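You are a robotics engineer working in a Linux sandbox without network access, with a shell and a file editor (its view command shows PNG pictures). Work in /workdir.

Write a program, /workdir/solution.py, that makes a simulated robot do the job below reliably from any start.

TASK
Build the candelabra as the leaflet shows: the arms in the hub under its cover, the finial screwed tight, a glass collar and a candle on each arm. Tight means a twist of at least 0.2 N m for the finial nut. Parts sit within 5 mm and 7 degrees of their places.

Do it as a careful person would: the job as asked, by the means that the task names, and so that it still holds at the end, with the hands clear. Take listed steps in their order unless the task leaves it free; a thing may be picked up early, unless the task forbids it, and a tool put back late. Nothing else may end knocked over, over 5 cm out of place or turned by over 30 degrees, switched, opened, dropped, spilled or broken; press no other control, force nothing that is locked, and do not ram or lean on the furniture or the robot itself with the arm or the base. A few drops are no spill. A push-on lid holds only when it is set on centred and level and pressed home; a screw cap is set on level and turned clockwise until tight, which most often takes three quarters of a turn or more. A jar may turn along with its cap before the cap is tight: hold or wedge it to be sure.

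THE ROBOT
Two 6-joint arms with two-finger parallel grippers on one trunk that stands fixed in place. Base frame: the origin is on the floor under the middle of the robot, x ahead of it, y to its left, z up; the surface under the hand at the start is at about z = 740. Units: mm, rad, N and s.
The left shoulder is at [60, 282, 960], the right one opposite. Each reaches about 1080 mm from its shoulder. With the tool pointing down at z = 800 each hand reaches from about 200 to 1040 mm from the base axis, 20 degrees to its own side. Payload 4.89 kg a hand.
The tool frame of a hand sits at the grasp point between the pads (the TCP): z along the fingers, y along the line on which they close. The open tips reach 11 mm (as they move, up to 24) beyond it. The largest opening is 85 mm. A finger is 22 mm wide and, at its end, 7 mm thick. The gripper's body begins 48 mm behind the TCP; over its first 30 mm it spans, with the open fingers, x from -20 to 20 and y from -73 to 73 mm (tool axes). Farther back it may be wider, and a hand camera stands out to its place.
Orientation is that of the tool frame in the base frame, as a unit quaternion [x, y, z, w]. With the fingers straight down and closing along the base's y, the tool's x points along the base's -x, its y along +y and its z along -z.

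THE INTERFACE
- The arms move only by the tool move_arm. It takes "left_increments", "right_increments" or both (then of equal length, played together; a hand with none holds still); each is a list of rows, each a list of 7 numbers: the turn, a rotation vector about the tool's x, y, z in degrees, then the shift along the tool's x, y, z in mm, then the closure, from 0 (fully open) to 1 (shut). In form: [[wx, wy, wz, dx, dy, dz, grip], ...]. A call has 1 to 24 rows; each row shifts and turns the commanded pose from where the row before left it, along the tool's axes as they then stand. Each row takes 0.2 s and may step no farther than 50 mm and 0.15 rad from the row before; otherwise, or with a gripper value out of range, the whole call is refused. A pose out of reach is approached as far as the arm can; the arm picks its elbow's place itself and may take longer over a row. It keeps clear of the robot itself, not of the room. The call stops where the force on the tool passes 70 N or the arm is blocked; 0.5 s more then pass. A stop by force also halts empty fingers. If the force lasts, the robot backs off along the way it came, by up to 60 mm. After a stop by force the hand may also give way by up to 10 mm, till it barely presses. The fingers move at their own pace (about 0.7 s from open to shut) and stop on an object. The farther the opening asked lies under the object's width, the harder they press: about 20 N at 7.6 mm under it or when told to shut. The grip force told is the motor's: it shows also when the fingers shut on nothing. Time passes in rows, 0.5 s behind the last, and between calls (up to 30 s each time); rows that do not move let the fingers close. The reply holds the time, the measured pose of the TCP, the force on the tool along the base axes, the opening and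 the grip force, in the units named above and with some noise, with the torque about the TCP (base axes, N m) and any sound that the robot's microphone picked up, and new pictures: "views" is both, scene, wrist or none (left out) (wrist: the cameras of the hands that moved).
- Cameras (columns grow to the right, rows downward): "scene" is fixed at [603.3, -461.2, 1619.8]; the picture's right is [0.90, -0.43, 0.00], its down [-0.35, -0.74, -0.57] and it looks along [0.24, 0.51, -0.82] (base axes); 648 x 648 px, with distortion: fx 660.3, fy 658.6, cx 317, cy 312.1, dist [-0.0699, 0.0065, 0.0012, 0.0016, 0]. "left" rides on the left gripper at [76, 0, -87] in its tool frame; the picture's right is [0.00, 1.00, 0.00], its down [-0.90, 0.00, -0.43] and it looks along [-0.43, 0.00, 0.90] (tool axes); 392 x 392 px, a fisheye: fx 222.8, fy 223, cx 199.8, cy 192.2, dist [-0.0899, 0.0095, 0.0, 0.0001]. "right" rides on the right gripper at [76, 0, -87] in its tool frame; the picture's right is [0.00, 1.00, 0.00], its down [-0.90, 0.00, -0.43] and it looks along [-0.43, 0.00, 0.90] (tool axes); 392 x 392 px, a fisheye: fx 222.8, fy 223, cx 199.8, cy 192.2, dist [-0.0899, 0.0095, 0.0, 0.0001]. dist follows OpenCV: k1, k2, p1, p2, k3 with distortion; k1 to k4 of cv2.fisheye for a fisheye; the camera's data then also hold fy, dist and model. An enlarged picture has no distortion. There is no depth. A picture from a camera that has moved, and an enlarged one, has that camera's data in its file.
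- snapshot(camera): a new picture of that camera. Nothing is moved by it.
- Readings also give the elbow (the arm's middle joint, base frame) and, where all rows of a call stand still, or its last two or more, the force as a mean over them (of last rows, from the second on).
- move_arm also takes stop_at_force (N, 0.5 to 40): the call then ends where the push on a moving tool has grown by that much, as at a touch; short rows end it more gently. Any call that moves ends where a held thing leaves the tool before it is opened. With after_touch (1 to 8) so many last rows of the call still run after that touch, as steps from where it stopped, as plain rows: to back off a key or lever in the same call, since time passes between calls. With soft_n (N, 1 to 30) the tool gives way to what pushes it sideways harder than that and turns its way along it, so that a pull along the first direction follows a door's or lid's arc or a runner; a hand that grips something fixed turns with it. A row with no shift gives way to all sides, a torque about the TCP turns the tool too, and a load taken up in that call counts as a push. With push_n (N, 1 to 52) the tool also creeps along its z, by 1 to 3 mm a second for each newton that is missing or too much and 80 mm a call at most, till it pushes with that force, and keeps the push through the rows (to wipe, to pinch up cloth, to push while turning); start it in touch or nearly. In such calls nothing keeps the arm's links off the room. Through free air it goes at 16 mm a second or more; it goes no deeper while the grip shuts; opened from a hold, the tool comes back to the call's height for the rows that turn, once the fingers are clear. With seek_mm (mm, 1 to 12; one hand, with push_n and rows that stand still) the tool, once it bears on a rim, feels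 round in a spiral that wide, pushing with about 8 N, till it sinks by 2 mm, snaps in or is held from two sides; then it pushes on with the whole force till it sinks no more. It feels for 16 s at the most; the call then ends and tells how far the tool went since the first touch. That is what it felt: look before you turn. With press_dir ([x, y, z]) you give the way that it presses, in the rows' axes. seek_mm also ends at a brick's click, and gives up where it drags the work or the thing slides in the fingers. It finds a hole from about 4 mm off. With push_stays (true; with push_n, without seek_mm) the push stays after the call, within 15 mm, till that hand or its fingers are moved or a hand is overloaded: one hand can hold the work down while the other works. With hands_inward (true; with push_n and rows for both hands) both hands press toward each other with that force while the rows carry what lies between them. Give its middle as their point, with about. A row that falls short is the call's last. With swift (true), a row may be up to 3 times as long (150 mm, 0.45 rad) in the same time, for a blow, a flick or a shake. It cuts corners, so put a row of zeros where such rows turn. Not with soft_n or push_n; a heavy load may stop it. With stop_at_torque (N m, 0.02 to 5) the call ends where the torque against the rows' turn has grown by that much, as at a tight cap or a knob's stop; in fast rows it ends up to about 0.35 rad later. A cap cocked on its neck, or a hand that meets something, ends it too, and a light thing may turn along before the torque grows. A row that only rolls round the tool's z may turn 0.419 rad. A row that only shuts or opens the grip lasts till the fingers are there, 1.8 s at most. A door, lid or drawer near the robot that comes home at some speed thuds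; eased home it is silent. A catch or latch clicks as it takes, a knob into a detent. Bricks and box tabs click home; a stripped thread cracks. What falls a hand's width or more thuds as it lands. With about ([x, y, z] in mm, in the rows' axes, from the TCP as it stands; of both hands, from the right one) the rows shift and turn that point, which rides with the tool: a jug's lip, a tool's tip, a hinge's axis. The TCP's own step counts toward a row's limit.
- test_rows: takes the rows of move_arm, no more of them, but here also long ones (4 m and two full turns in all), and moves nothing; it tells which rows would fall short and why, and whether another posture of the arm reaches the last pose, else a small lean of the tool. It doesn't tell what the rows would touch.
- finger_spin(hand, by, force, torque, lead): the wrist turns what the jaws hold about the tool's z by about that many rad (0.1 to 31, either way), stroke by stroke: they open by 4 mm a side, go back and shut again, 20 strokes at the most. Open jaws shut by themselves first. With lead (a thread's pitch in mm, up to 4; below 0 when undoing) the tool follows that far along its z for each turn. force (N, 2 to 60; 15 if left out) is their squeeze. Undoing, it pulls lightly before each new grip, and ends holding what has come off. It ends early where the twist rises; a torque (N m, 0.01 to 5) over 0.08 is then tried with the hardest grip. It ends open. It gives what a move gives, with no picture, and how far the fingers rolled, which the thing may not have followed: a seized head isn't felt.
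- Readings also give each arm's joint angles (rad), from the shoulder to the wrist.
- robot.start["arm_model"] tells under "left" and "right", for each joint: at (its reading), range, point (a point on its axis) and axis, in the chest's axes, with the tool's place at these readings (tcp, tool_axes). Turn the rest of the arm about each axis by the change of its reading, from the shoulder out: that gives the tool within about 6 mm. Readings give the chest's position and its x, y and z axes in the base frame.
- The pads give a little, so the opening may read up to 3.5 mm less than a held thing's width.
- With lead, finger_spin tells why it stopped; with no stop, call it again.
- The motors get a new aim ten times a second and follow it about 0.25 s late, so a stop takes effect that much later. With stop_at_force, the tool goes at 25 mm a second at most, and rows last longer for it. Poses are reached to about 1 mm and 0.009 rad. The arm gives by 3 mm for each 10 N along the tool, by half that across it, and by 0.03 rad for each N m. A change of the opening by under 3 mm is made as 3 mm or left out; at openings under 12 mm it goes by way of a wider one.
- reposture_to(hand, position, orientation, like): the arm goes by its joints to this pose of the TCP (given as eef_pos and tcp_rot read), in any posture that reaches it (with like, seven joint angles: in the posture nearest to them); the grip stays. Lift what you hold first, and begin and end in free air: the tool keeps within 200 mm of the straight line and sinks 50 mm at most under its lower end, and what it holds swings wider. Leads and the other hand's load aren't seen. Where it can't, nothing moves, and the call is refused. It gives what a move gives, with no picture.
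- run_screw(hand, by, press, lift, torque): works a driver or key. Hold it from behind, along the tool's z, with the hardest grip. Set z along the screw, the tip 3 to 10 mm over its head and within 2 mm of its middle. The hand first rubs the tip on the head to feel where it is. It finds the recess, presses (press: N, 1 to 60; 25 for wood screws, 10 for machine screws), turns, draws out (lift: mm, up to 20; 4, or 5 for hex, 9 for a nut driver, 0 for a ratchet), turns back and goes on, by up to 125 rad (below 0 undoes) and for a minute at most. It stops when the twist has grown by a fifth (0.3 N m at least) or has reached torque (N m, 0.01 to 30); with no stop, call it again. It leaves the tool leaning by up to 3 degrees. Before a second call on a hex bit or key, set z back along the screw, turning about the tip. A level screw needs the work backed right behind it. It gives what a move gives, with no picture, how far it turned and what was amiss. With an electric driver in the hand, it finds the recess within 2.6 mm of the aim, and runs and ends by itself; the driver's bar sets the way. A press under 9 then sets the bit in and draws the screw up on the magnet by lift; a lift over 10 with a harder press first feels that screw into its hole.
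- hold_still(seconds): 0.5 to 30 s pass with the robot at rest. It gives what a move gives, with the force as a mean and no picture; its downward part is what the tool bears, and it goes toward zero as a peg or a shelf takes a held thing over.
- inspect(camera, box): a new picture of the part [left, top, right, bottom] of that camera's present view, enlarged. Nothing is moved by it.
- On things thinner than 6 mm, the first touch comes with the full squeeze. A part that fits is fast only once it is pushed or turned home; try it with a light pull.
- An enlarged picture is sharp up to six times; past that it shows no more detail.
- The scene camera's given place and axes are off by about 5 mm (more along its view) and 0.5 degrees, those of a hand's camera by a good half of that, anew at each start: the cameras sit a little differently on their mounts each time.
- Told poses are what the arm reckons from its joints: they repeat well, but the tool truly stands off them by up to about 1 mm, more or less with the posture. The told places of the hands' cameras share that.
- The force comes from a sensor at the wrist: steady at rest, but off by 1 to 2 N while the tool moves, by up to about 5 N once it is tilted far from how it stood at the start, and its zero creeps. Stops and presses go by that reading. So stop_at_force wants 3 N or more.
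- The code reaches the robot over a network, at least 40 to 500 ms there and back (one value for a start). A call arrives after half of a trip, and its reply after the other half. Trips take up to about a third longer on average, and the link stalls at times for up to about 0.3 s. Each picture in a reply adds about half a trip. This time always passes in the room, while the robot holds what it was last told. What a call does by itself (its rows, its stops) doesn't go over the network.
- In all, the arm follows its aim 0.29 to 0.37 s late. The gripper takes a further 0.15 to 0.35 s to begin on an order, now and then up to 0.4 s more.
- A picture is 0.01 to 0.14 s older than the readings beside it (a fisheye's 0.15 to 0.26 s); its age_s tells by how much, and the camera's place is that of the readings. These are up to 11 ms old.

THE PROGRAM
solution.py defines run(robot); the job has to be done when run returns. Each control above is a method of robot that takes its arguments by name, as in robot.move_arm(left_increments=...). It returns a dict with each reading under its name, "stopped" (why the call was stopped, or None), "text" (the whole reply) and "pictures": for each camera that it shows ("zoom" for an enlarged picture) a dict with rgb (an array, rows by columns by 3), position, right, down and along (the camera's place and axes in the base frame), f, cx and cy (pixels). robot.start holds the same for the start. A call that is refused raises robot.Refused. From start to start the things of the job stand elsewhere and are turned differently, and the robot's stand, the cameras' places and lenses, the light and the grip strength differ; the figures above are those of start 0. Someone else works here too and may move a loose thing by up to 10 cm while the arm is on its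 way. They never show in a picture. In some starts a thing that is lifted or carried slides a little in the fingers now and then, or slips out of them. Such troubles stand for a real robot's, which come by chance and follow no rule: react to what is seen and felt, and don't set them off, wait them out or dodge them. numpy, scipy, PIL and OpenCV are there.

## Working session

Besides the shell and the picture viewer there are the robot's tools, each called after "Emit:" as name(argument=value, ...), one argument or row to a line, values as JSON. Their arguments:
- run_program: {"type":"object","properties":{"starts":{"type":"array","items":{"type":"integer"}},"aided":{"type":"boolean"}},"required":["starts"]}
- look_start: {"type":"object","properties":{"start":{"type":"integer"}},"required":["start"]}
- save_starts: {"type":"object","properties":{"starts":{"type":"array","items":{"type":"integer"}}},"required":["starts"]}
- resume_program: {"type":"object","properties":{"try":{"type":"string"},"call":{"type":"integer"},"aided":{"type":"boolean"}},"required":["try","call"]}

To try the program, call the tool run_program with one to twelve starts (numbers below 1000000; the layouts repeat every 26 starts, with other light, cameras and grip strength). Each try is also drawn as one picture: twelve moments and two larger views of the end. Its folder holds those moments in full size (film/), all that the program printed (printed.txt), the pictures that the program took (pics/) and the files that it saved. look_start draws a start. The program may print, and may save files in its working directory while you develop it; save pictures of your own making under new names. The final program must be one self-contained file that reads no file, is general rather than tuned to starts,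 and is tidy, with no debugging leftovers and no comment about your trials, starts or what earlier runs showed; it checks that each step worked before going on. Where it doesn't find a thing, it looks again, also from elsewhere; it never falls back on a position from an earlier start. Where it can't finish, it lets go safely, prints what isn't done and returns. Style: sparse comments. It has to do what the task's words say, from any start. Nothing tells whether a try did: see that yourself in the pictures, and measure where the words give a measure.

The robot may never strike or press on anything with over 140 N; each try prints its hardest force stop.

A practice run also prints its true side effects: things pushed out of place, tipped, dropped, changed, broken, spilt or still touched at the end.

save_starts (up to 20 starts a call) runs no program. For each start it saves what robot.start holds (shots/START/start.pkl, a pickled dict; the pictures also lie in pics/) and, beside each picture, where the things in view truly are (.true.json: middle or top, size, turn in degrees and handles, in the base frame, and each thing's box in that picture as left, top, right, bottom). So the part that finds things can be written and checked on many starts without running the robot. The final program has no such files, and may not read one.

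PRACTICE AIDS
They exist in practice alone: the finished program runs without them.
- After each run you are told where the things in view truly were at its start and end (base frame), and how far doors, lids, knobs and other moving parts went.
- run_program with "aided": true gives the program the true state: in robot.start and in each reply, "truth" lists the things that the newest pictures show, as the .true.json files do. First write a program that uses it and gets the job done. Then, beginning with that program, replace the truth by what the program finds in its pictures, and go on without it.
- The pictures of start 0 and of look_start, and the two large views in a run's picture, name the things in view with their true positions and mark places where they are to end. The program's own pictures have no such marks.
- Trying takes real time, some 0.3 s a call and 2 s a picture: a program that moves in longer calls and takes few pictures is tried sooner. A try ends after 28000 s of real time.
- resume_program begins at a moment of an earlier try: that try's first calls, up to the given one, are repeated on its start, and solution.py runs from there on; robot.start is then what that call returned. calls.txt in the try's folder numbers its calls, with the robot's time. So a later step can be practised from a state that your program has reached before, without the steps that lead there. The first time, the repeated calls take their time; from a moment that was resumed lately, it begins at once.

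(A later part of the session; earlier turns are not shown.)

```bash
cd /workdir/dev; cat f_rig.py
```

```text
# ---------------------------------------------------------------- moving and looking

class Trouble(Exception):
    """Something went otherwise than planned; the step is taken up again from a new look."""


class Hand:
    def __init__(self, name, start):
        self.name, self.chain = name, Chain(name, start)
        self.lens = {key: start['pictures'][name][key] for key in ('f', 'fy', 'cx', 'cy', 'dist')}
        self.mount, self.closure, self.load, self.grasp, self.other = MOUNT, 0.0, None, None, None
        self.home = pose(DOWN, (560, self.chain.side * 470, 1080))
        self.read(start)

    def read(self, reply):
        if self.name + '_eef_pos' in reply:
            get = lambda key: np.array(reply[f'{self.name}_{key}'], float)
            self.T = pose(Rotation.from_quat(get('tcp_rot')).as_matrix(), get('eef_pos'))
            self.opening, self.force, self.torque = float(get('opening')), get('wrist_force'), get('ft_torque')
            if self.load:
                self.load.T = self.T @ inv(self.grasp.tool)

    @property
    def joints(self):
        return self.chain.inverse(self.T)[0]

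    def body(self, T=None, opening=None):
        T, opening = (self.T, self.opening) if T is None else (T, opening)
        balls = self.chain.balls(self.chain.inverse(T)[0])
        return [Thing(gripper(round(opening)), T)] + [Thing(Ball(), pose(p=p)) for p in balls]

    def strain(self, tools, margin=0.05):
        """How awkward the tool poses are: infinite out of reach."""
        slack = self.chain.inverse(tools)[1]
        return np.where(slack < margin, np.inf, 3 * np.maximum(1 - slack, 0) ** 2 + (angle(tools[..., :3, 2], -EZ) / 40) ** 2)


def least_gaps(P, wanted, things):
    gaps = P[..., 2] - TABLE
    low, high = P.min((0, 1)), P.max((0, 1))
    for thing in things:
        middle, reach = thing.middle, thing.shape.reach + np.max(wanted) + 25
        if norm(np.clip(middle, low, high) - middle) < reach:
            near = np.sum((P - middle) ** 2, -1) < reach ** 2
            if near.any():
                gaps[near] = np.minimum(gaps[near], thing.distance(P[near]))
    return np.minimum((gaps - wanted).min(1), 25)


def room(hand, tools, opening, things):
    """The gap that the arm keeps to the table and the things at each of the tool poses."""
    claw, (q, slack) = gripper(round(opening)), hand.chain.inverse(tools)
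    gaps = np.minimum(least_gaps(apply(tools, claw.skin), claw.room, things), least_gaps(hand.chain.balls(q), Ball.reach + 5, things))
    return np.where(slack < 0, -99, gaps)


def back(T, distance):
    return moved(T, -np.asarray(distance, float)[..., None] * T[..., :3, 2])


def above(T, distance):
    return moved(T, np.asarray(distance, float)[..., None] * EZ)


class Rig:
    """The two hands among the things on the table."""

    def __init__(self, robot):
        self.robot, self.things = robot, []
        self.hands = left, right = [Hand(name, robot.start) for name in HANDS]
        left.other, right.other = right, left

    def call(self, control, **arguments):
        try:
            reply = getattr(self.robot, control)(**arguments)
        except self.robot.Refused as refusal:
            raise Trouble(f'{control} was refused: {refusal}')
        self.trace(control, arguments, reply)  #D
        for hand in self.hands:
            hand.read(reply)
            if hand.load and hand.opening < max(hand.grasp.width - 9, 3):
                thing, hand.load, thing.lost = hand.load, None, True
                raise Trouble(f'the {thing.name} slipped out of the fingers')
        return reply

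    def rest(self, seconds=0.5):
        self.call('hold_still', seconds=seconds)

    def follow(self, hand, path, **options):
        """Takes the tool through the poses, and tells why it stopped if it did."""
        for first in range(0, len(path), 24):
            poses = np.concatenate([hand.T[None], path[first:first + 24]])
            poses = np.concatenate([poses[:1], line(*poses[:2], 48, 0.145), poses[2:]])
            steps = inv(poses[:-1]) @ poses[1:]
            turns = np.degrees(Rotation.from_matrix(steps[:, :3, :3]).as_rotvec())
            rows = np.c_[turns, steps[:, :3, 3], np.full(len(steps), hand.closure)].tolist()
            for part in (rows[:-24], rows[-24:]):
                stopped = part and self.call('move_arm', **{hand.name + '_increments': part}, **options)['stopped']
                if stopped:
                    return stopped
        return None

    def glide(self, hand, T, step=25.0):
        self.go(hand, line(hand.T, T, step, 0.1))

    def go(self, hand, path):
        stopped = self.follow(hand, path)
        if stopped or norm(hand.T[:3, 3] - path[-1, :3, 3]) > 8:
            self.rest(1.0)
            if stopped or norm(hand.T[:3, 3] - path[-1, :3, 3]) > 8:
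                raise Trouble(f'the {hand.name} arm did not get there: {stopped}')

    def feel(self, hand, T, force, step):
        """Goes straight toward the pose, and tells whether something stopped it."""
        return bool(self.follow(hand, line(hand.T, T, step, 0.05), stop_at_force=force))

    def grip(self, hand, opening):
        hand.closure = float(np.clip(1 - opening / 85, 0, 1))
        if abs(hand.opening - opening) > 2:
            self.call('move_arm', **{hand.name + '_increments': [[0, 0, 0, 0, 0, 0, hand.closure]]})

    def obstacles(self, hand):
        return [thing for thing in self.things if thing is not hand.load and not thing.lost] + hand.other.body()

    def clearance(self, hand, tools, things):
        gaps = room(hand, tools, hand.opening, things)
        if hand.load:
            gaps = np.minimum(gaps, least_gaps(apply(tools @ inv(hand.grasp.tool), hand.load.shape.skin), 0, things))
        return gaps

    def detours(self, hand, goal):
        """The stops of ways to the goal: none, then over ever greater heights, then to all sides."""
        ends, low = (hand.T, goal), min(hand.T[2, 3], goal[2, 3])
        if low > 885 or norm(goal[:3, 3] - hand.T[:3, 3]) < 120:
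            yield []
        for inward, height in itertools.product((0, 70, 160), np.arange(max(low + 30, 890), 1180, 40)):
            yield [moved(above(T, max(height - T[2, 3], 0)), inward * unit((hand.chain.base - T[:3, 3]) * [1, 1, 0])) for T in ends]
        for shifts in np.random.default_rng(0).normal((-30, 0, 70), 90, (60, 2, 3)):
            yield [moved(T, shift) for T, shift in zip(ends, shifts)]

    def route(self, hand, goal):
        """Tool poses of a clear way to the goal, straight in the joints from stop to stop; or None."""
        things, chain = self.obstacles(hand), hand.chain
        wanted = min(15, self.clearance(hand, np.array([hand.T, goal]), things).min() - 1)
        for stops in self.detours(hand, goal):
            q, slack = chain.inverse(np.array([hand.T, *stops, goal]))
            if slack[1:].min() < 0:
                continue
            q = np.concatenate([np.linspace(a, b, 40) for a, b in zip(q, q[1:])])
            tools = chain.forward(q)[0]
            steps = inv(tools[:-1]) @ tools[1:]
            effort = np.maximum(norm(steps[:, :3, 3]) / 44, Rotation.from_matrix(steps[:, :3, :3]).magnitude() / 0.135)
            effort = np.r_[0, np.cumsum(effort + 1e-6)]

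            def spread(pace):
                marks = np.linspace(0, effort[-1], int(np.ceil(effort[-1] / pace)) + 1)[1:]
                return chain.forward(np.stack([np.interp(marks, effort, c) for c in q.T], -1))[0]
            if self.clearance(hand, spread(0.3), things).min() >= max(wanted, -2):
                return spread(0.45 if hand.load and hand.load.name == 'foot' else 0.75 if hand.load else 1.0)
        return None

    def travel(self, hand, goal):
        if norm(goal[:3, 3] - hand.T[:3, 3]) < 1 and norm(turn_between(hand.T, goal)) < 0.01:
            return
        path = self.route(hand, goal)
        if path is None and (goal is hand.home or not hand.other.load):
            if (aside := self.route(hand.other, hand.other.home)) is not None:
                self.go(hand.other, aside)
                path = self.route(hand, goal)
        if path is None:
            raise Trouble(f'there is no clear way for the {hand.name} arm')
        self.go(hand, path)

    def park(self, hand):
        if norm(hand.T[:3, 3] - hand.home[:3, 3]) > 10:
            self.travel(hand, hand.home)

    def picture(self, hand, P, size):
        """An enlarged picture, about so many mm wide, of the point."""
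        lens, q = hand.lens, apply(inv(hand.T @ hand.mount), P)
        off = np.radians(angle(q, EZ))
        off *= np.polyval([*lens['dist'][::-1], 1], off ** 2)
        centre = [lens['cx'], lens['cy']] + off * unit(q[:2]) * [lens['f'], lens['fy']]
        half = np.clip(lens['f'] * np.arctan(size / 2 / norm(q)), 33, 150)
        centre = np.clip(centre, half, 392 - half)
        reply = self.call('inspect', camera=hand.name, box=np.r_[centre - half, centre + half].tolist())
        view = View(reply['pictures']['zoom'], hand.T @ hand.mount).behind(hand.body()[:1] + hand.other.body())
        self.keep(view, hand)  #D
        return view

    def calibrate(self, hand):
        """Finds how the camera sits on the hand from the look of its own open pads."""
        pads = pad_shape(hand.opening)
        views = [self.picture(hand, apply(hand.T, (0, y, -8)), 60).changed(camera=MOUNT, screens=[]) for y in (45, -45)]
        fits = [fit(pads, pose(p=shift * MOUNT[:3, 2]), views, (3, 2, 1.3, 0.8, 0.5, 0.35, 0.25, 0.25), rounds=3) for shift in (0, 6, -6)]
        hand.mount = inv(max(fits, key=lambda T: support(pads, T, views, 0.3))) @ MOUNT

    def viewpoint(self, hand, P, size, taken=(), hiding=(), slants=(0, 20, 35, 50), side=None, avoid=()):
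        """A tool pose whose camera sees the point well: from the given side, or else from another than the eyes taken."""
        distances = (215, 270) if size < 220 else (300, 360)
        looks = lattice(around(20), slants, [-60, -30, 0, 30, 60, 90, -90, 180], distances)
        R = rot(EZ, looks[:, 0]) @ rot(EY, -looks[:, 1]) @ rot(EZ, looks[:, 2]) @ rot(EY, 8) @ DOWN
        sights = rot(EZ, looks[:, 0]) @ rot(EY, -looks[:, 1]) @ -EZ
        eyes = P - looks[:, 3:] * sights
        tools = pose(R, eyes - R @ hand.mount[:3, 3])
        cost = 0.4 * hand.strain(tools) + norm(hand.chain.inverse(tools)[0] - hand.joints) / 90 + looks[:, 3] / 150
        if side is not None:
            cost += (angle(side, -sights) / 12) ** 2
        elif taken:
            cost += sum((np.maximum(65 - angle(eye - P, -sights), 0) / 17) ** 2 for eye in taken)
        else:
            cost += ((looks[:, 1] - 25) / 20) ** 2
        things, best = self.obstacles(hand) + list(avoid), (np.inf, None)
        probes = P + 0.2 * size * np.r_[np.eye(3), -np.eye(3)[:2], [[0, 0, 0]]]
        for k in np.argsort(cost)[:400]:
            if cost[k] >= best[0]:
                break
            hidden = np.any([t.shape.covers(apply(inv(t.T), eyes[k]), apply(inv(t.T), probes)) for t in hiding] + [probes[:, 0] < 0], 0)
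            total = cost[k] + 8 * hidden.mean()
            if total < best[0] and self.clearance(hand, tools[k:k + 1], things)[0] >= 20:
                best = (total, tools[k])
        return best[1]

    def look_around(self, hand, P, size, count, taken=(), hiding=(), **wishes):
        views = []
        self.grip(hand, 85)
        if not hand.other.load:
            self.park(hand.other)
        for _ in range(count):
            tool = self.viewpoint(hand, P, size, [view.eye for view in [*taken, *views]], hiding, **wishes)
            if tool is None:
                break
            self.travel(hand, tool)
            self.rest()
            views.append(self.picture(hand, P, size))
        return views
```

```bash
cd /workdir/dev; cat g_look.py h_plan.py
```

```text
# ---------------------------------------------------------------- keeping track of the parts

PLAIN = {'collar': 0.4, 'cover': 0.38, 'bead': 0.36, 'hub': 0.3, 'candle': 0.24, 'arm': 0.2, 'finial': 0.22}
SURE = {'foot': 0.2, 'collar': 0.35, 'cover': 0.25, 'bead': 0.33, 'hub': 0.25, 'candle': 0.18, 'arm': 0.18, 'finial': 0.18}


class Scout(Rig):
    def __init__(self, robot):
        super().__init__(robot)
        self.kit, self.table, self.built = make_kit(), None, []

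    def others(self, *excepted):
        return [thing for thing in self.things if not thing.lost and thing not in excepted]

    def free_hand(self, P):
        return min(self.hands, key=lambda hand: norm(P - hand.chain.base) + 1e4 * bool(hand.load))

    def survey(self, shift=0.0):
        views = []
        for hand, stations in zip(self.hands, ((620, 420, 220), (-460, -270, -90, 60))):
            self.grip(hand, 85)
            for y in stations:
                tool = pose(rot(EY, -14) @ DOWN, (770 - shift, y + shift, 1075))
                self.travel(hand, tool)
                self.rest()
                if hand.mount is MOUNT:
                    self.calibrate(hand)
                views += [self.picture(hand, (x, y + shift, BOARD), 375) for x in (690, 900)]
            self.park(hand)
        return views

    def take_stock(self):
        self.things, views = [], self.survey()
        self.table = table_corners(views)
        for names in STOCK:
            missing = self.find(names, views)
            for shift in (60, -35):
                if missing:
                    missing = self.find(missing, self.survey(shift))
            if missing:
                raise Trouble(f'the {missing[0]} was not found')

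    def find(self, names, views, around=None):
        """Adds things of these names that the views show, doubtful ones after a close look. Returns the names left."""
        low, high = self.table + [(-5, 20), (0, -20)]
        if names == ['leaflet']:
            low, high = (1030, -150), (1140, 400)
        elif around is not None:
            low, high = np.maximum(low, around[:2] - 150), np.minimum(high, around[:2] + 150)
        views = without(views, self.others(), self.table, names == ['finial'])
        names, pool, barred = list(names), [], []
        while names and len(barred) < 5:
            known = self.others()
            for name in dict.fromkeys(names):
                if name == 'arm' or name not in [thing.name for thing in pool]:
                    tries = 3 if name in STANDING else 10
                    pool += candidates(self.kit[name], views, known, low, high, holders(name, known), tries, barred)
            pool = [thing for thing in pool if not thing.intrudes(known, 6)]
            if not pool:
                break
            best = max(pool, key=lambda thing: rate(thing, views))
            pool.remove(best)
            self.note('found', best.name, best.middle, best.score)  #D
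            if best.score >= PLAIN.get(best.name, 0.12) or self.examine(best):
                self.things.append(best)
                names.remove(best.name)
                views = without(views, [best])
            else:
                barred.append(best)
            pool = [t for t in pool if t.name in names and t.score > 0.15 and norm(t.middle - best.middle) > 25]
        return names

    def sharpen(self, thing, views):
        """Fits the thing closely to the views, past the things that hide some of it."""
        views = [view.behind(thing.near(self.others(thing), 40)) for view in views]
        thing.T = fit(thing.shape, thing.T, views, FINE, standing() if thing.name == 'foot' else ())
        if angle(thing.T[:3, 2], EZ) < 3 and thing.name != 'arm':
            thing.T = fit(thing.shape, thing.T, views, FINE[2:], standing()[:2])
        return rate(thing, views, 0.45)

    def examine(self, thing):
        """Looks closely at the place of a loose thing. Updates its pose, or tells that it is not there."""
        P, shape, known = thing.middle, thing.shape, self.others(thing)
        hand, views = self.free_hand(P), []
        for count, enough in ((2, 1.3), (1, 0.9)):
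            views += self.look_around(hand, P, 2 * shape.reach + 60, count, views, thing.near(known, 150))
            clean = without(views, [t for t in thing.near(known, 100) if t.name not in BOARDS])
            pool = candidates(shape, clean, known, P[:2] - 45, P[:2] + 45, [thing.T, *holders(thing.name, known)], 6)
            pool = [t for t in pool if norm(t.middle - P) < 70 and not t.intrudes(known, 6)]
            pool = sorted(pool, key=lambda t: -rate(t, clean))[:3]
            if pool and thing.name == 'bead':
                pool = [self.find_bore(hand, pool[0], views, thing.near(known, 150))]
            best = max(pool, key=lambda t: self.sharpen_as(t, thing, views), default=None)
            self.note('examined', thing.name, [(t.middle, angle(t.T[:3, 2], EZ), t.score) for t in pool])  #D
            if best and best.score > enough * SURE[thing.name]:
                thing.T, thing.score = best.T, best.score
                self.compare(thing)  #D
                return True
            if not best or best.score < 0.5 * SURE[thing.name]:
                break
        return False

    def find_bore(self, hand, bead, views, near):
        """The bead turned to where its bore is. Takes more views till one looks into the bore."""
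        for _ in range(4):
            seen = [view.behind(near) for view in views]
            best = max(bores(bead, seen), key=lambda trial: mouth(trial, seen)[0], default=bead)
            plain, slant = mouth(best, seen)
            self.note('bore', angle(best.T[:3, 2], EZ), plain, slant)  #D
            if plain > 0.4 and slant < 40:
                break
            side = best.T[:3, 2] * np.sign(best.T[2, 2]) if plain > 0.4 else None
            views += self.look_around(hand, bead.middle, 110, 1, views, near, slants=(0, 20, 35, 50, 62, 72), side=side)
        return best

    def examine_on(self, thing, place):
        """Looks whether the thing is at its place or on the way down to it, and updates its pose."""
        hand, shape, goal = self.free_hand(place.point), thing.shape, place.goals[0]
        thing.lost = True
        views = self.look_around(hand, apply(goal, shape.middle), 2 * shape.reach + 70, 2, (), self.built)
        pool = [Thing(shape, above(goal, height)) for height in np.arange(0, min(place.depth, 40) + 4, 4)]
        best = max(pool, key=lambda trial: self.sharpen(trial, views))
        self.note('examined on', thing.name, best.T[:3, 3] - place.point, angle(best.T[:3, 2], EZ), best.score)  #D
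        if best.score > SURE[thing.name]:
            thing.T, thing.lost = best.T, False
        return not thing.lost

    def sharpen_as(self, trial, thing, views):
        was, thing.lost = thing.lost, True
        score = self.sharpen(trial, views)
        thing.lost = was
        return score

    def recover(self, thing):
        """Finds a thing that is not where it was: nearby first, then anywhere on the table."""
        self.things.remove(thing)
        P = np.r_[np.clip(thing.middle[:2], *self.table), BOARD]
        if self.find([thing.name], self.look_around(self.free_hand(P), P, 340, 3), P):
            if all(self.find([thing.name], self.survey(shift)) for shift in (0, 60)):
                thing.lost = True
                self.things.append(thing)
                raise Trouble(f'the {thing.name} was not found again')
        self.examine(self.things[-1])
        return self.things[-1]

    def aligned(self, view, anchors, screens):
        """The view with its camera shifted so that the anchors are where they are known to be, or None."""
        group, seen = Group(anchors), view.behind(screens)
        D = nudged(group, pose(), seen, 0.01)
        score = support(group, D, [seen], 0.45)
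        self.note('aligned', [a.name for a in anchors], D[:3, 3], score)  #D
        return view.changed(camera=inv(D) @ view.camera) if score > 0.17 and norm(apply(D, group.middle) - group.middle) < 7 else None

    def riders(self, seat):
        return [seat] + [rider for thing in self.built if thing.seat is seat for rider in self.riders(thing)]

    def track(self, anchors, views, follow=True):
        """Tells whether the first anchor is about where it was; to follow it updates its pose, and those that it bears."""
        group, seat = Group(anchors), anchors[0]
        turns = {'foot': 0.02, 'hub': (0.1, 0.1, 4), 'arm': (0.1, 0.1, 2) if len(views) < 2 else (0.6, 0.6, 2)}[seat.name]
        ties = leash(group, pose(), (3, 3, 50), turns) + [tie_point(seat.T[:3, 3], EZ, seat.T[:3, 3], 0.2)]
        D = fit(group, pose(), views, (3,) + FINE, ties)
        score = support(group, D, views, 0.45)
        self.note('tracked', seat.name, follow, apply(D, group.middle) - group.middle, np.degrees(turn_between(pose(), D)), score)  #D
        if score > 0.17 and follow:
            for thing in self.riders(seat):
                thing.T = D @ thing.T
        return score > 0.17

    def load_view(self, hand, thing):
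        return self.picture(hand, thing.middle, 2 * thing.shape.reach + 30).behind(thing.near(self.others(thing), 40))

    def settle_load(self, hand, T, views):
        shape, turns = hand.load.shape, (0.4, 5, 0.4) if hand.grasp.width < 15 else (1.5, 5, 1.5)
        T = fit(shape, T, views, (3,) + FINE, leash(shape, T, 2, turns, hand.T[:3, :3]))
        return support(shape, T, views, 0.45), T

    def check_load(self, hand, view):
        """Tells from one view whether the part sits in the fingers as it did, and if so makes its pose more exact."""
        thing, shape = hand.load, hand.load.shape
        T = nudged(shape, thing.T, view)
        score, shift = support(shape, T, [view], 0.45), norm(T[:3, 3] - thing.T[:3, 3])
        firm = shift < 2.2 and score > max(0.8 * SURE[thing.name], 0.8 * self.settle_load(hand, thing.T, [view])[0])
        self.note('load', thing.name, firm, score, self.settle_load(hand, thing.T, [view])[0], (T[:3, 3] - thing.T[:3, 3]) @ hand.T[:3, :3])  #D
        if firm:
            self.regrasp(hand, T)
        return firm

    def measure_load(self, hand, views):
        """Finds from two views how the part sits in the fingers, where it may have slid."""
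        thing, shape, axes = hand.load, hand.load.shape, hand.T[:3, :3]
        found = [self.settle_load(hand, thing.T, views)]
        if found[0][0] < 1.6 * SURE[thing.name]:
            slides = [moved(turned(thing.T, turn * axes[:, 1], apply(hand.T, (0, 0, 10))), axes @ [x, 0, z])
                      for turn in (0, 0.1, -0.1, 0.22, -0.22, 0.4, -0.4, 0.6, -0.6) for x in (0, 5, -5) for z in (0, 5, 11, -5)]
            slides.sort(key=lambda T: -support(shape, T, views, 2.0))
            found += [self.settle_load(hand, T, views) for T in slides[:5]]
        score, T = max(found, key=lambda pair: pair[0])
        self.note('measured', thing.name, score, (apply(T, shape.middle) - thing.middle) @ axes, np.degrees(turn_between(thing.T, T)) @ axes)  #D
        if score < 0.7 * SURE[thing.name]:
            raise Trouble(f'the {thing.name} is not seen in the fingers')
        self.regrasp(hand, T)
        self.compare(thing)  #D

    def regrasp(self, hand, T):
        hand.load.T, hand.grasp = T, hand.grasp._replace(tool=inv(T) @ hand.T)

    def locate_work(self, hand):
        """Finds the candelabra as far as it is built, where it was or nearby."""
        foot, arms = self.built[0], [thing for thing in self.built if thing.name == 'arm']
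        for wide in (False, True):
            if wide:
                views = self.look_around(hand, foot.middle, 380, 3)
                P, loose = foot.middle[:2], self.others(*self.built)
                pool = candidates(foot.shape, without(views, loose, self.table), loose, P - 150, P + 150, tries=4)
                if not pool:
                    break
                shift = (max(pool, key=lambda t: rate(t, views)).middle - foot.middle) * [1, 1, 0]
                turns = [turned(pose(p=shift), np.radians(a) * EZ, foot.middle + shift) for a in around(4 if self.built[2:] else 360)]
                self.shift_work(max(turns, key=lambda D: support(Group(self.built[2:] or self.built), D, views, 2.0)))
            group = Group(self.built)
            views = self.look_around(hand, foot.middle + 25 * EZ, 250 if arms else 200, 2)
            views = [view.behind(foot.near(self.others(*self.built), 60)) for view in views]
            ties = leash(group, pose(), (9, 9, 1), (0.02, 0.02, 5))
            D = fit(group, pose(), views, (4, 3) + FINE, ties)
            self.note('work', apply(D, foot.middle), np.degrees(turn_between(pose(), D)), support(group, D, views, 0.45))  #D
            if support(group, D, views, 0.45) > 0.2:
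                self.shift_work(D)
                for arm in arms:
                    self.track([arm], [view.behind(thing for thing in self.built if thing is not arm) for view in views])
                    self.compare(arm)  #D
                return
        raise Trouble('the candelabra was not found')

    def shift_work(self, D):
        for thing in self.built:
            thing.T = D @ thing.T


# ---------------------------------------------------------------- planning grasps

APPROACH = np.array([0, 10, 22, 36, 52, 75.0])
HOVER, PASSING = 70.0, 14.0
SPINS = pose(rot(EZ, around(15)))


class Place(collections.namedtuple('Place', 'name seat offset depth spins')):
    """Where a part belongs: on which thing, and how deep it slides on."""

    @property
    def goals(self):
        return self.seat.T @ self.offset @ self.spins

    @property
    def point(self):
        return apply(self.seat.T, self.offset[:3, 3])

    def lifted(self, goal, height):
        """The part's pose so high over a goal, which is given in the frame of the seat."""
        return self.seat.T @ goal @ pose(p=np.multiply.outer(height, EZ))

    def height(self, thing):
        return (thing.T[:3, 3] - self.point) @ self.seat.T[:3, 2]

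    def holds(self, thing):
        off = thing.T[:3, 3] - self.point
        return norm(off[:2]) < 3 and off[2] < (10 if self.name == 'finial' else 2.5) and angle(thing.T[:3, 2], EZ) < 6


def widest(width, clear, margins):
    return next((min(width + margin, 85) for margin in margins if clear(min(width + margin, 85))), None)


class Planner:
    """Finds how a part can get to its place: at once, by way of the table, or from hand to hand."""

    def __init__(self, scout, thing, place, gap=1.5):
        self.scout, self.thing, self.place, self.gap = scout, thing, place, gap
        self.things, self.grasps, self.known = scout.others(thing), grasps(thing.shape), {}

    def once(self, key, work):
            self.known[key] = work()

    def leaving(self, hand, tool, width, things, margins):
        """The opening at which the fingers can come to the pose and close there, or None."""
        if room(hand, tool[None], width + 4, things)[0] < self.gap:
            return None
        return widest(width, lambda opening: room(hand, back(tool, APPROACH), opening, things).min() >= self.gap, margins)

    def settings(self, hand, grasp, goals, rise):
        """The goals at which the hand can set the part on from above and let go, each with that opening and its cost."""
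        tools, margin = goals @ grasp.tool, 0.05 + 0.12 * self.gap
        cost = (hand.strain(tools, margin) + hand.strain(above(tools, rise), margin)) / 2
        cost += norm(hand.chain.inverse(tools)[0] - hand.joints) / 300
        for k in np.argsort(cost)[:np.isfinite(cost).sum()]:
            opening = self.leaving(hand, tools[k], grasp.width, self.things, (18, 10))
            if opening and room(hand, above(tools[k], np.linspace(0, rise, 7)), grasp.width, self.things).min() >= self.gap:
                if self.thing.shape.distance(apply(back(grasp.tool, APPROACH), gripper(round(opening)).skin)).min() > 1:
                    yield goals[k], opening, cost[k]

    def direct(self, hand, grasp):
        if self.thing.name == 'arm' and grasp.width > 20:
            return None
        if angle(grasp.tool[:3, 2], -EZ) > (8 if self.thing.name == 'finial' else 65):
            return None
        return self.once((hand.name, grasp.kind), lambda: next(self.settings(hand, grasp, self.place.goals, self.place.depth + HOVER), None))

    def spots(self):
        """Free places on the bare table, the nearest to the middle and to the part first."""
        P = lattice(np.arange(self.scout.table[0, 0] + 55, 900, 25), np.arange(-300, 500, 25), [TABLE + 6])
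        gaps = np.min([thing.distance(P + h * EZ) - 25 * (thing.name not in BOARDS) for thing in self.things for h in (0, 100)], 0)
        cost = norm(P - self.thing.middle) / 200 + np.maximum(90 - gaps, 0) / 25 + np.max([norm(P - h.chain.base) for h in self.scout.hands], 0) / 80
        return [p - 6 * EZ for p in P[np.argsort(cost)][gaps[np.argsort(cost)] > self.thing.shape.reach + 5][:10]]

    def by_table(self, hand, grasp):
        if self.thing.name == 'arm' or angle(grasp.tool[:3, 2], -EZ) > 62:
            return None

        def work():
            for k, spot in enumerate(self.once('spots', self.spots)):
                setting = next(self.settings(hand, grasp, moved(SPINS, spot), 25), None)
                if setting and self.once(('from', k), lambda: self.pick(pose(p=spot), [self.direct])):
                    return setting
        return self.once(('table', hand.name, grasp.kind), work)

    def apart(self, first, second):
        """The gap between two hands while a part goes from the first grasp to the second."""
        gaps = []
        for still, moving in ((first, second), (second, first)):
            claw = gripper(round(moving.width + PASSING))
            skin = apply(inv(still.tool) @ back(moving.tool, APPROACH[:5:2]), claw.skin)
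            near = np.abs(skin - claw.middle).max(-1) < 115
            gaps.append(np.min(gripper(round(still.width)).distance(skin[near]) - np.tile(claw.room, (3, 1))[near], initial=25))
        return min(gaps)

    def by_hands(self, giver, grasp, way=None):
        """Where the giver holds the part out, the other hand's grasp on it, and how awkward that is."""
        taker, way = giver.other, way or self.direct
        axes = np.array([g.tool[:3, 2] for g in self.grasps])
        spread = angle(axes, grasp.tool[:3, 2])
        cost = np.array([g.cost for g in self.grasps]) + np.abs(spread - 110) / 40 + angle(axes, -EZ) / 40
        options = (k for k in np.argsort(cost) if spread[k] > 60 and way(taker, self.grasps[k]))
        gaps = {k: self.apart(grasp, self.grasps[k]) for k in itertools.islice(options, 14)}
        awkward = {k: cost[k] + max(6 - gap, 0) for k, gap in gaps.items() if gap > 1 + self.gap}
        for k in sorted(awkward, key=awkward.get)[:3]:
            meeting = self.meeting(giver, grasp, self.grasps[k])
            if meeting is not None:
                return meeting, self.grasps[k], awkward[k]
        return None

    def meeting(self, giver, grasp, second):
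        taker, a = giver.other, lattice(around(30), [0, 25, 45, 65, 85], around(30))
        R = rot(EZ, a[:, 0]) @ rot(EY, -a[:, 1]) @ DOWN @ rot(EZ, a[:, 2]) @ grasp.tool[:3, :3].T
        P = lattice([720, 820], [-80, 40, 160, 280], [880, 960, 1040])
        poses = pose(R[:, None], P - (R @ self.thing.shape.middle)[:, None]).reshape(-1, 4, 4)
        cost = giver.strain(poses @ grasp.tool) + taker.strain(poses @ second.tool) + poses[:, 2, 3] / 150
        for k in np.argsort(cost)[:min(np.isfinite(cost).sum(), 60)]:
            gives, takes = back(poses[k] @ grasp.tool, [0, 75]), back(poses[k] @ second.tool, [0, 75, 120])
            limbs = giver.body(gives[0], grasp.width)[1:]
            if room(giver, gives, 85, self.things).min() >= 24 and room(taker, takes, 85, self.things + limbs).min() >= 24:
                return poses[k]
        return None

    def by_both(self, giver, grasp):
        return self.by_hands(giver, grasp, self.by_table)

    def pick(self, T, ways, avoided=()):
        """The handiest grasp on the part at T from which one of the ways leads on: hand, grasp and opening."""
        tools, own = T @ np.array([g.tool for g in self.grasps]), np.array([g.cost for g in self.grasps])
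        for tool in avoided:
            own = own + 3 * (angle(tools[:, :3, 1], tool[:3, 1]) + angle(tools[:, :3, 2], tool[:3, 2]) < 40)
        hands = self.scout.hands
        cost = np.array([hand.strain(tools, 0.15) + hand.strain(back(tools, APPROACH[-1])) + own +
                         norm(T[:3, 3] - hand.chain.base) / 250 for hand in hands])
        cost[:, angle(tools[:, :3, 2], -EZ) > 68] = np.inf
        order = np.argsort(cost, None)[:np.isfinite(cost).sum()]
        things = self.things + [Thing(self.thing.shape, T)]
        for way in ways:
            alone, found = way in (self.direct, self.by_table), []
            for h, k in zip(*np.unravel_index(order, cost.shape)):
                hand, grasp = hands[h], self.grasps[k]
                if found and cost[h, k] > min(found)[0] + 2 * (not alone) or len(found) > 30:
                    break
                setting = way(hand, grasp) if alone else (None, None, 0)
                if not setting or found and alone and cost[h, k] + setting[2] > min(found)[0]:
                    continue
                gap = room(hand, tools[k, None], grasp.width + 4, self.things)[0]
                opening = gap >= self.gap and widest(
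                    grasp.width, lambda w: room(hand, back(tools[k], APPROACH), w, things).min() >= self.gap, (26, 18, 11))
                if opening and room(hand, above(tools[k], [15, 35]), grasp.width, self.things).min() > 0:
                    tight = max(4 - gap, 0) / 2 + (min(grasp.width + 26, 85) - opening) / 10
                    found.append((cost[h, k] + setting[2] + tight, h, k, opening))
            found.sort()
            if not alone:
                passings = ((option, way(hands[option[1]], self.grasps[option[2]])) for option in found)
                passings = itertools.islice((pair for pair in passings if pair[1]), 6)
                found = [option for option, passing in sorted(passings, key=lambda pair: pair[0][0] + pair[1][2])]
            if found:
                _, h, k, opening = found[0]
                return hands[h], self.grasps[k], opening
        return None
```

```bash
cd /workdir/dev; cat i_job.py
```

```text
# ---------------------------------------------------------------- building

ORDER = ['foot', 'bead', 'hub'] + ['arm'] * 3 + ['cover', 'finial'] + ['collar'] * 3 + ['candle'] * 3
STACK = dict(zip(('bead', 'hub', 'cover', 'finial'), np.cumsum([SEAT, BEAD_HEIGHT, HUB_HEIGHT, COVER_HEIGHT])))
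THREAD, PITCH, TIGHT, ENOUGH = 8.0, 1.25, 0.32, 0.25
LEAD = PITCH / 2 / np.pi
SAG, LONG = 2.0, ('arm', 'candle')


class Mover(Scout):
    """Takes parts up, passes them on and sets them down."""

    @property
    def carrier(self):
        return next((hand for hand in self.hands if hand.load), None)

    def withdraw(self, hand):
        """Draws the hand out from among the things: upward with a load, else along its fingers."""
        if not hand.load and hand.closure > 0.99:
            self.grip(hand, hand.opening + 12)
        things = self.obstacles(hand)
        path = (above if hand.load else back)(hand.T, np.arange(0, 160, 5.0))
        path = path[:max(1, np.argmax(np.r_[hand.chain.inverse(path)[1] < 0, True]))]
        clear = np.argmax(np.r_[self.clearance(hand, path, things)[:-1] > 16, True])
        if clear:
            self.feel(hand, path[clear], 22, 5)

    def close_on(self, hand, thing, grasp):
        tool = thing.T @ grasp.tool
        self.glide(hand, back(tool, 22))
        if self.feel(hand, tool, 6, 3) and norm(hand.T[:3, 3] - tool[:3, 3]) > 2:
            raise Trouble(f'the fingers met something on the way to the {thing.name}')
        self.grip(hand, 0)
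        self.note('gripped', thing.name, hand.opening, hand.force, self.last[hand.name + '_grip_force'])  #D
        if not -5 < hand.opening - grasp.width < 3:
            raise Trouble(f'the fingers did not close well on the {thing.name}')
        hand.load, hand.grasp = thing, grasp._replace(tool=inv(thing.T) @ hand.T, kind='held')

    def take(self, thing, hand, grasp, opening):
        self.note('take', thing.name, hand.name, grasp[1:], opening, angle((thing.T @ grasp.tool)[:3, 2], -EZ), angle(grasp.tool[:3, 2], -EZ))  #D
        self.failed.append(thing.T @ grasp.tool)
        self.park(hand.other)
        self.grip(hand, opening)
        self.travel(hand, back(thing.T @ grasp.tool, APPROACH[-1]))
        self.rest()
        view = self.picture(hand, thing.middle, 2 * thing.shape.reach + 40).behind(thing.near(self.others(thing), 40))
        T = fit(thing.shape, thing.T, [view], FINE, leash(thing.shape, thing.T, (1.5, 1.5, 0.4), 1.0))
        self.note('recheck', apply(T, thing.shape.middle) - thing.middle, support(thing.shape, T, [view], 0.45))  #D
        if support(thing.shape, T, [view], 0.45) < 0.6 * SURE[thing.name]:
            raise Trouble(f'the {thing.name} is not where it was')
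        thing.T, self.attitude = T, T[:3, :3]
        self.close_on(hand, thing, grasp)
        self.withdraw(hand)
        if self.clearance(hand, hand.T[None], self.obstacles(hand))[0] < 3:
            raise Trouble(f'the {thing.name} does not come free')
        self.failed.pop()
        return hand

    def let_go(self, hand, opening):
        hand.load = None
        self.grip(hand, opening)
        self.glide(hand, back(hand.T, APPROACH[-1]))

    def put_down(self, hand, goal, opening):
        self.note('put down', hand.load.name, goal[:3, 3])  #D
        self.travel(hand, above(goal @ hand.grasp.tool, 25))
        if not self.feel(hand, above(goal @ hand.grasp.tool, 4), 4, 4):
            self.feel(hand, above(goal @ hand.grasp.tool, -5), 3, 0.8)
        self.note('down', hand.load.T[:3, 3], hand.force)  #D
        hand.load.T = moved(goal, (hand.load.T[:3, 3] - goal[:3, 3]) * [1, 1, 0])
        self.let_go(hand, opening)

    def lay_aside(self, hand):
        """Puts the held part on a free place of the table, if it can in the way that it lay before."""
        shape, planner = hand.load.shape, Planner(self, hand.load, None, 0.0)
        for R, spot in itertools.product([self.attitude, *rot(EX, [0, 90, -90]), hand.load.T[:3, :3]], planner.spots()):
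            goals = moved(SPINS @ pose(R, -R @ shape.middle), spot)
            goals = above(goals, TABLE - apply(goals[0], shape.skin)[:, 2].min())
            if setting := next(planner.settings(hand, hand.grasp, goals, 25), None):
                return self.put_down(hand, *setting[:2])

    def hand_over(self, giver, meeting, grasp):
        taker, thing = giver.other, giver.load
        self.note('hand over', giver.name, meeting[:3, 3], grasp[1:])  #D
        self.travel(giver, meeting @ giver.grasp.tool)
        self.grip(taker, grasp.width + PASSING)
        self.travel(taker, back(thing.T @ grasp.tool, APPROACH[-1]))
        self.rest()
        views = [self.load_view(hand, thing) for hand in (giver, taker)]
        self.measure_load(giver, views)
        self.regrasp(giver, nudged(thing.shape, thing.T, views[1]))
        if self.clearance(taker, back(thing.T @ grasp.tool, APPROACH), giver.body(giver.T, giver.grasp.width)).min() < -1:
            raise Trouble(f'the {thing.name} has slid in the fingers')
        self.close_on(taker, thing, grasp)
        self.let_go(giver, giver.grasp.width + PASSING)
        self.park(giver)
        return taker

    def clear_off(self):
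        """Sets down what is held, and takes the hands away."""
        for hand in self.hands:
            with contextlib.suppress(Trouble):
                if hand.load:
                    self.lay_aside(hand)
            with contextlib.suppress(Trouble):
                if hand.load:
                    self.feel(hand, above(hand.T, TABLE - hand.load.skin[:, 2].min()), 4, 4)
                    self.let_go(hand, hand.opening + 15)
                self.withdraw(hand)
                self.park(hand)


class Builder(Mover):
    """Goes through the leaflet's steps."""

    def build(self):
        self.persist(self.take_stock)
        self.built.append(next(thing for thing in self.things if thing.name == 'foot'))
        self.persist(self.bring_foot)
        self.checkpoint()  #D
        self.assemble()

    def assemble(self):
        for _ in range(3):
            while self.missing():
                self.persist(self.add_part)
                self.checkpoint()  #D
            self.persist(self.review)
            if not self.missing():
                return
        raise Trouble('parts do not stay in their places')

    def made(self, name):
        return [thing for thing in self.built if thing.name == name]

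    def missing(self):
        return [name for k, name in enumerate(ORDER) if ORDER[:k].count(name) >= len(self.made(name))]

    def persist(self, step):
        self.failed = []
        for attempt in range(10):
            try:
                for hand in self.hands if attempt else ():
                    self.withdraw(hand)
                if self.carrier and attempt % 3 == 2:
                    self.lay_aside(self.carrier)
                return step()
            except Trouble as trouble:
                print(f'Trying again, as {trouble}.')
                self.note('TROUBLE', str(trouble))  #D
                self.halt(trouble)  #D
                last = trouble
        raise last

    def bring_foot(self):
        """Stands the foot where both hands can work around it."""
        foot, hand = self.built[0], self.carrier
        if not hand:
            self.locate_work(self.free_hand(foot.middle))
        P = lattice(np.arange(self.table[0, 0] + 85, 800, 10), np.arange(-200, 400, 10), [TABLE + 4])
        gaps = np.min([thing.distance(P) for thing in self.others(foot)], 0)
        parts = np.min([norm((P - t.middle)[:, :2]) - t.shape.reach for t in self.others(foot) if t.name in ORDER], 0)
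        cost = np.max([norm((P - h.chain.base)[:, :2]) for h in self.hands], 0) / 30 + \
            (np.maximum(190 - parts, 0) / 30) ** 2 + np.maximum(80 - gaps, 0)
        place = Place('foot', Thing(foot.shape, pose(p=P[np.argmin(cost)] - 4 * EZ)), pose(), 0, SPINS)
        if not hand:
            planner = Planner(self, foot, place)
            if not (plan := planner.pick(foot.T, [planner.direct], self.failed)):
                return
            hand = self.take(foot, *plan)
        if not (setting := Planner(self, foot, place, -1).direct(hand, hand.grasp)):
            self.lay_aside(hand)
            raise Trouble('the foot cannot be set down there')
        self.put_down(hand, *setting[:2])
        self.locate_work(hand)

    def places(self, name):
        """The free places for such a part, the farthest from the hand that is likely to bring it first."""
        if name in STACK:
            return [Place(name, self.built[0], pose(p=STACK[name] * EZ), ROD_TOP - STACK[name], SPINS)]
        if name == 'arm':
            sockets = pose(rot(EZ, around(120))) @ pose(p=(SOCKET_RADIUS, 0, HUB_TOP))
            places = [Place(name, self.made('hub')[0], socket, PEG, pose()[None]) for socket in sockets]
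        else:
            height = PAN if name == 'collar' else CUP_FLOOR
            places = [Place(name, arm, pose(p=(CUP, 0, height)), CUP_RIM - height, SPINS) for arm in self.made('arm')]
        places = [place for place in places if all(norm(place.point - thing.T[:3, 3]) > 15 for thing in self.made(name))]
        return sorted(places, key=lambda place: -norm(place.point - self.hands[1].chain.base))

    def add_part(self):
        name, count = self.missing()[0], len(self.built)
        for _ in range(4):
            if hand := self.carrier or self.fetch(name):
                self.deliver(hand)
            if len(self.built) > count:
                if name == 'finial':
                    self.tighten()
                return
        raise Trouble(f'the {name} did not get to its place')

    def fetch(self, name):
        """Takes up such a part and returns the hand; or None, if a part that was lost turns out to sit in its place."""
        loose = [thing for thing in self.things if thing.name == name and thing not in self.built]
        loose.sort(key=lambda thing: (not thing.lost, -round(thing.skin[:, 2].max() / 15), thing.middle[0]))
        for thing in loose:
            place = min(self.places(name), key=lambda place: norm(place.point - thing.T[:3, 3]))
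            if norm((place.point - thing.T[:3, 3])[:2]) < 40 and thing.T[2, 3] > place.point[2] - 10:
                self.locate_work(self.free_hand(place.point))
                if self.examine_on(thing, place) and place.holds(thing):
                    return self.accept(thing, place)
            elif not thing.lost:
                thing.lost = not self.examine(thing)
            if thing.lost:
                thing = self.recover(thing)
            for gap, place in itertools.product((1.5, 0), self.places(name)):
                planner = Planner(self, thing, place, gap)
                if plan := planner.pick(thing.T, [planner.direct, planner.by_table, planner.by_hands, planner.by_both], self.failed):
                    return self.take(thing, *plan)
        raise Trouble(f'no {name} can be grasped')

    def deliver(self, hand):
        thing = hand.load
        for _ in range(3):
            planners = [Planner(self, thing, place, gap) for place in self.places(thing.name) for gap in (0.3, -1.3)]
            for planner in planners:
                if setting := planner.direct(hand, hand.grasp):
                    return self.set_on(hand, planner.place, *setting[:2])
            if setting := planners[0].by_table(hand, hand.grasp):
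                return self.put_down(hand, *setting[:2])
            passings = (way(hand, hand.grasp) for planner in planners for way in (planner.by_hands, planner.by_both))
            if not (passing := next(filter(None, passings), None)):
                break
            hand = self.hand_over(hand, *passing[:2])
        self.lay_aside(hand)
        raise Trouble(f'the {thing.name} cannot be brought to its place in this grasp')

    def set_on(self, hand, place, goal, opening):
        thing, spin = hand.load, inv(place.seat.T) @ goal
        self.note('set on', thing.name, hand.name, goal[:3, 3], opening, angle((goal @ hand.grasp.tool)[:3, 2], -EZ))  #D
        self.travel(hand, place.lifted(spin, place.depth + HOVER) @ hand.grasp.tool)
        if not (plain := self.line_up(hand, place)):
            self.line_up_helped(hand, place, spin)
        for attempt in range(3):
            self.glide(hand, place.lifted(spin, place.depth + 6) @ hand.grasp.tool, 15)
            if attempt or not plain or thing.name in LONG:
                self.line_up_helped(hand, place, spin)
                self.glide(hand, place.lifted(spin, place.depth + 4) @ hand.grasp.tool)
            self.checkpoint('hover', spin=spin, opening=opening)  #D
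            if self.lower(hand, place, spin):
                break
            self.feel(hand, above(hand.T, place.depth + 4 - place.height(thing)), 10, 4)
        else:
            raise Trouble(f'the {thing.name} does not go on')
        thing.T = place.lifted(spin, THREAD * (thing.name == 'finial')) @ pose(rot(EY, SAG * (thing.name == 'arm')))
        self.let_go(hand, opening)
        self.confirm(hand, thing)
        self.accept(thing, place)
        self.park(hand.other)

    def accept(self, thing, place):
        thing.seat = place.seat
        self.built.append(thing)

    def anchors(self, hand, place):
        """The built parts by which the place is measured, and the things that hide them."""
        anchors = [place.seat] + [part for part in self.built[-1:] if place.name in STACK and part.name in STACK]
        return anchors, [hand.load] + [part for part in self.built if part not in anchors]

    def line_up(self, hand, place):
        """Measures the held part and its seat with the hand's own camera, and tells whether both are plain to it."""
        anchors, screens = self.anchors(hand, place)
        self.rest()
        if not self.check_load(hand, self.load_view(hand, hand.load)):
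            return False
        view = self.picture(hand, place.point + (place.depth - 10) * EZ, 130)
        return self.track(anchors, [view.behind(screens)], place.name not in LONG)

    def line_up_helped(self, hand, place, spin):
        """Measures the held part against its seat, with the other hand's camera looking on from the side."""
        thing, helper, (anchors, screens) = hand.load, hand.other, self.anchors(hand, place)
        entry, gap = place.point + place.depth * EZ, max(place.height(thing) - place.depth, 0)
        seated, near = place.lifted(spin, np.array([0, place.depth + 6]))
        hiding = hand.body(near @ hand.grasp.tool, hand.opening) + [Thing(thing.shape, near)] + self.built
        swept = [limb for T in back(seated @ hand.grasp.tool, APPROACH[::5]) for limb in hand.body(T, 85)]
        self.grip(helper, 85)
        tool = self.viewpoint(helper, entry + 3 * EZ, 25, [apply(near @ hand.grasp.tool, hand.mount[:3, 3])], hiding,
                              (50, 62, 72), avoid=swept)
        if tool is None:
            return
        self.travel(helper, tool)
        self.rest()
        views = [self.picture(helper, entry + (5 + 0.7 * gap) * EZ, 110 + 1.5 * gap), self.picture(hand, entry, 150)]
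        for _ in range(2):
            if not self.track(anchors, [view.behind(screens) for view in views]):
                self.locate_work(helper)
                raise Trouble(f'the {place.seat.name} was not where it had been')
            views = [self.aligned(view, anchors, screens) or view for view in views]
        if gap > 20:
            views[1] = self.load_view(hand, thing)
        self.measure_load(hand, [view.behind(self.built) for view in views])
        tools = place.lifted(spin, np.linspace(0, place.depth + gap, 7)) @ hand.grasp.tool
        if room(hand, tools, hand.opening, self.others(thing)).min() < -3:
            raise Trouble(f'the {thing.name} has slid in the fingers')

    def lower(self, hand, place, spin):
        """Slides the held part down to its seat, feeling for the hole if it meets the rim. Tells whether it got there."""
        thing = hand.load
        home = 2.0 + THREAD * (thing.name == 'finial')
        marks = np.unique(np.r_[np.arange(-7, 5, 1.0), np.arange(5, place.depth - 5, 4.0), np.arange(-5, 5, 1.0) + place.depth])[::-1]
        for force in (4, 8, 8):
            self.follow(hand, place.lifted(spin, marks[marks < place.height(thing)]) @ hand.grasp.tool, stop_at_force=force)
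            self.note('lowered', place.height(thing), hand.force, hand.torque)  #D
            if place.height(thing) < home:
                return True
            if force > 4 and place.height(thing) > place.depth - 2.5:
                self.call('move_arm', **{hand.name + '_increments': [[0, 0, 0, 0, 0, 0, 1]] * 3}, push_n=8, seek_mm=4,
                          press_dir=(-EZ @ hand.T[:3, :3]).tolist())
                self.note('sought', inv(place.lifted(spin, 0)) @ thing.T[:, 3], self.last['stopped'])  #D
                if place.height(thing) > place.depth - 2.5:
                    break
                hand.grasp = hand.grasp._replace(tool=inv(place.lifted(spin, place.height(thing))) @ hand.T)
                if place.height(thing) < home:
                    return True
        return False

    def confirm(self, hand, thing):
        """Checks that the part, just let go, is where it should be."""
        self.rest()
        view = self.picture(hand, thing.middle, 2 * thing.shape.reach + 50).behind(thing.near(self.built, 100))
        ties = [tie_point(np.zeros(3), axis, thing.T[:3, 3], 0.8) for axis in np.eye(3)] + leash(thing.shape, thing.T, 20, 2)
        T = fit(thing.shape, thing.T, [view], (3,) + FINE, ties)
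        score, off = support(thing.shape, T, [view], 0.45), T[:3, 3] - thing.T[:3, 3]
        self.note('confirm', thing.name, off, np.degrees(turn_between(thing.T, T)), score)  #D
        if score < 0.8 * SURE[thing.name] or norm(off) > 2.5:
            raise Trouble(f'the {thing.name} does not seem to sit in its place')
        if thing.name == 'arm':
            thing.T = turned(thing.T, turn_between(thing.T, T) * EZ, thing.T[:3, 3])
        self.compare(thing)  #D

    def tighten(self):
        """Spins the finial down its thread until the wrist feels the torque. Till then it doesn't count as built."""
        finial, place = self.built.pop(), self.places('finial')[0]
        planner, grasp = Planner(self, finial, place, 0.3), next(g for g in grasps(finial.shape) if g.kind == (6, 0))
        hands = [hand for hand in self.hands if planner.direct(hand, grasp)]
        if not hands:
            raise Trouble('the finial is out of reach')
        hand = min(hands, key=lambda hand: norm(hand.T[:3, 3] - finial.middle))
        goal, opening, _ = planner.direct(hand, grasp)
        spin, height = inv(place.seat.T) @ goal, np.clip(place.height(finial), 0, THREAD)
        self.park(hand.other)
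        self.grip(hand, opening)
        self.travel(hand, back(place.lifted(spin, height) @ grasp.tool, APPROACH[-1]))
        self.rest()
        view = self.picture(hand, finial.middle, 110).behind(self.made('arm') + self.made('hub'))
        if not self.track([place.seat, *self.made('cover'), finial], [view]):
            raise Trouble('the finial is not where it was')
        self.glide(hand, back(place.lifted(spin, height) @ grasp.tool, 25))
        for _ in range(6):
            finial.T = place.lifted(spin, max(height, 0))
            self.feel(hand, pose(hand.T[:3, :3], (finial.T @ grasp.tool)[:3, 3]), 6, 3)
            reply = self.call('finger_spin', hand=hand.name, by=float(np.clip(height / LEAD + 6, 4, 31)), force=25,
                              torque=TIGHT if height > -1 else ENOUGH, lead=PITCH)
            height -= LEAD * abs(reply['fingers rolled'])
            self.note('spin', height, reply['stopped'], hand.T[:3, 3], hand.opening)  #D
            if 'torque' in (reply['stopped'] or ''):
                break
        else:
            raise Trouble('the finial does not get tight')
        if height > 3:
            self.call('finger_spin', hand=hand.name, by=float((height - THREAD) / LEAD - 3), force=60, lead=-PITCH)
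            self.let_go(hand, opening)
            raise Trouble('the finial jammed high on its thread')
        finial.T = place.lifted(spin, 0)
        self.let_go(hand, opening)
        self.confirm(hand, finial)
        self.accept(finial, place)
        self.locate_work(hand)

    def review(self):
        """Looks the finished candelabra over, takes parts that have left it off the list, and clears the hands."""
        hand = self.free_hand(self.built[0].middle)
        views = self.look_around(hand, self.made('finial')[0].middle, 300, 2)
        for thing in self.made('candle') + self.made('collar'):
            seen = [view.behind([part for part in self.built if part is not thing]) for view in views]
            T = fit(thing.shape, thing.T, seen, (3,) + FINE, leash(thing.shape, thing.T, 2, 2))
            self.note('review', thing.name, T[:3, 3] - thing.T[:3, 3], support(thing.shape, T, seen))  #D
            if support(thing.shape, T, seen) < SURE[thing.name] or norm(T[:3, 3] - thing.T[:3, 3]) > 4:
                self.built.remove(thing)
        self.park(hand)


def run(robot):
    builder = Builder(robot)
    try:
        builder.build()
        print('The candelabra is built.')
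    except Trouble as trouble:
        builder.clear_off()
        print(f'Stopped, as {trouble}. Not done: {", ".join(builder.missing())}')
```

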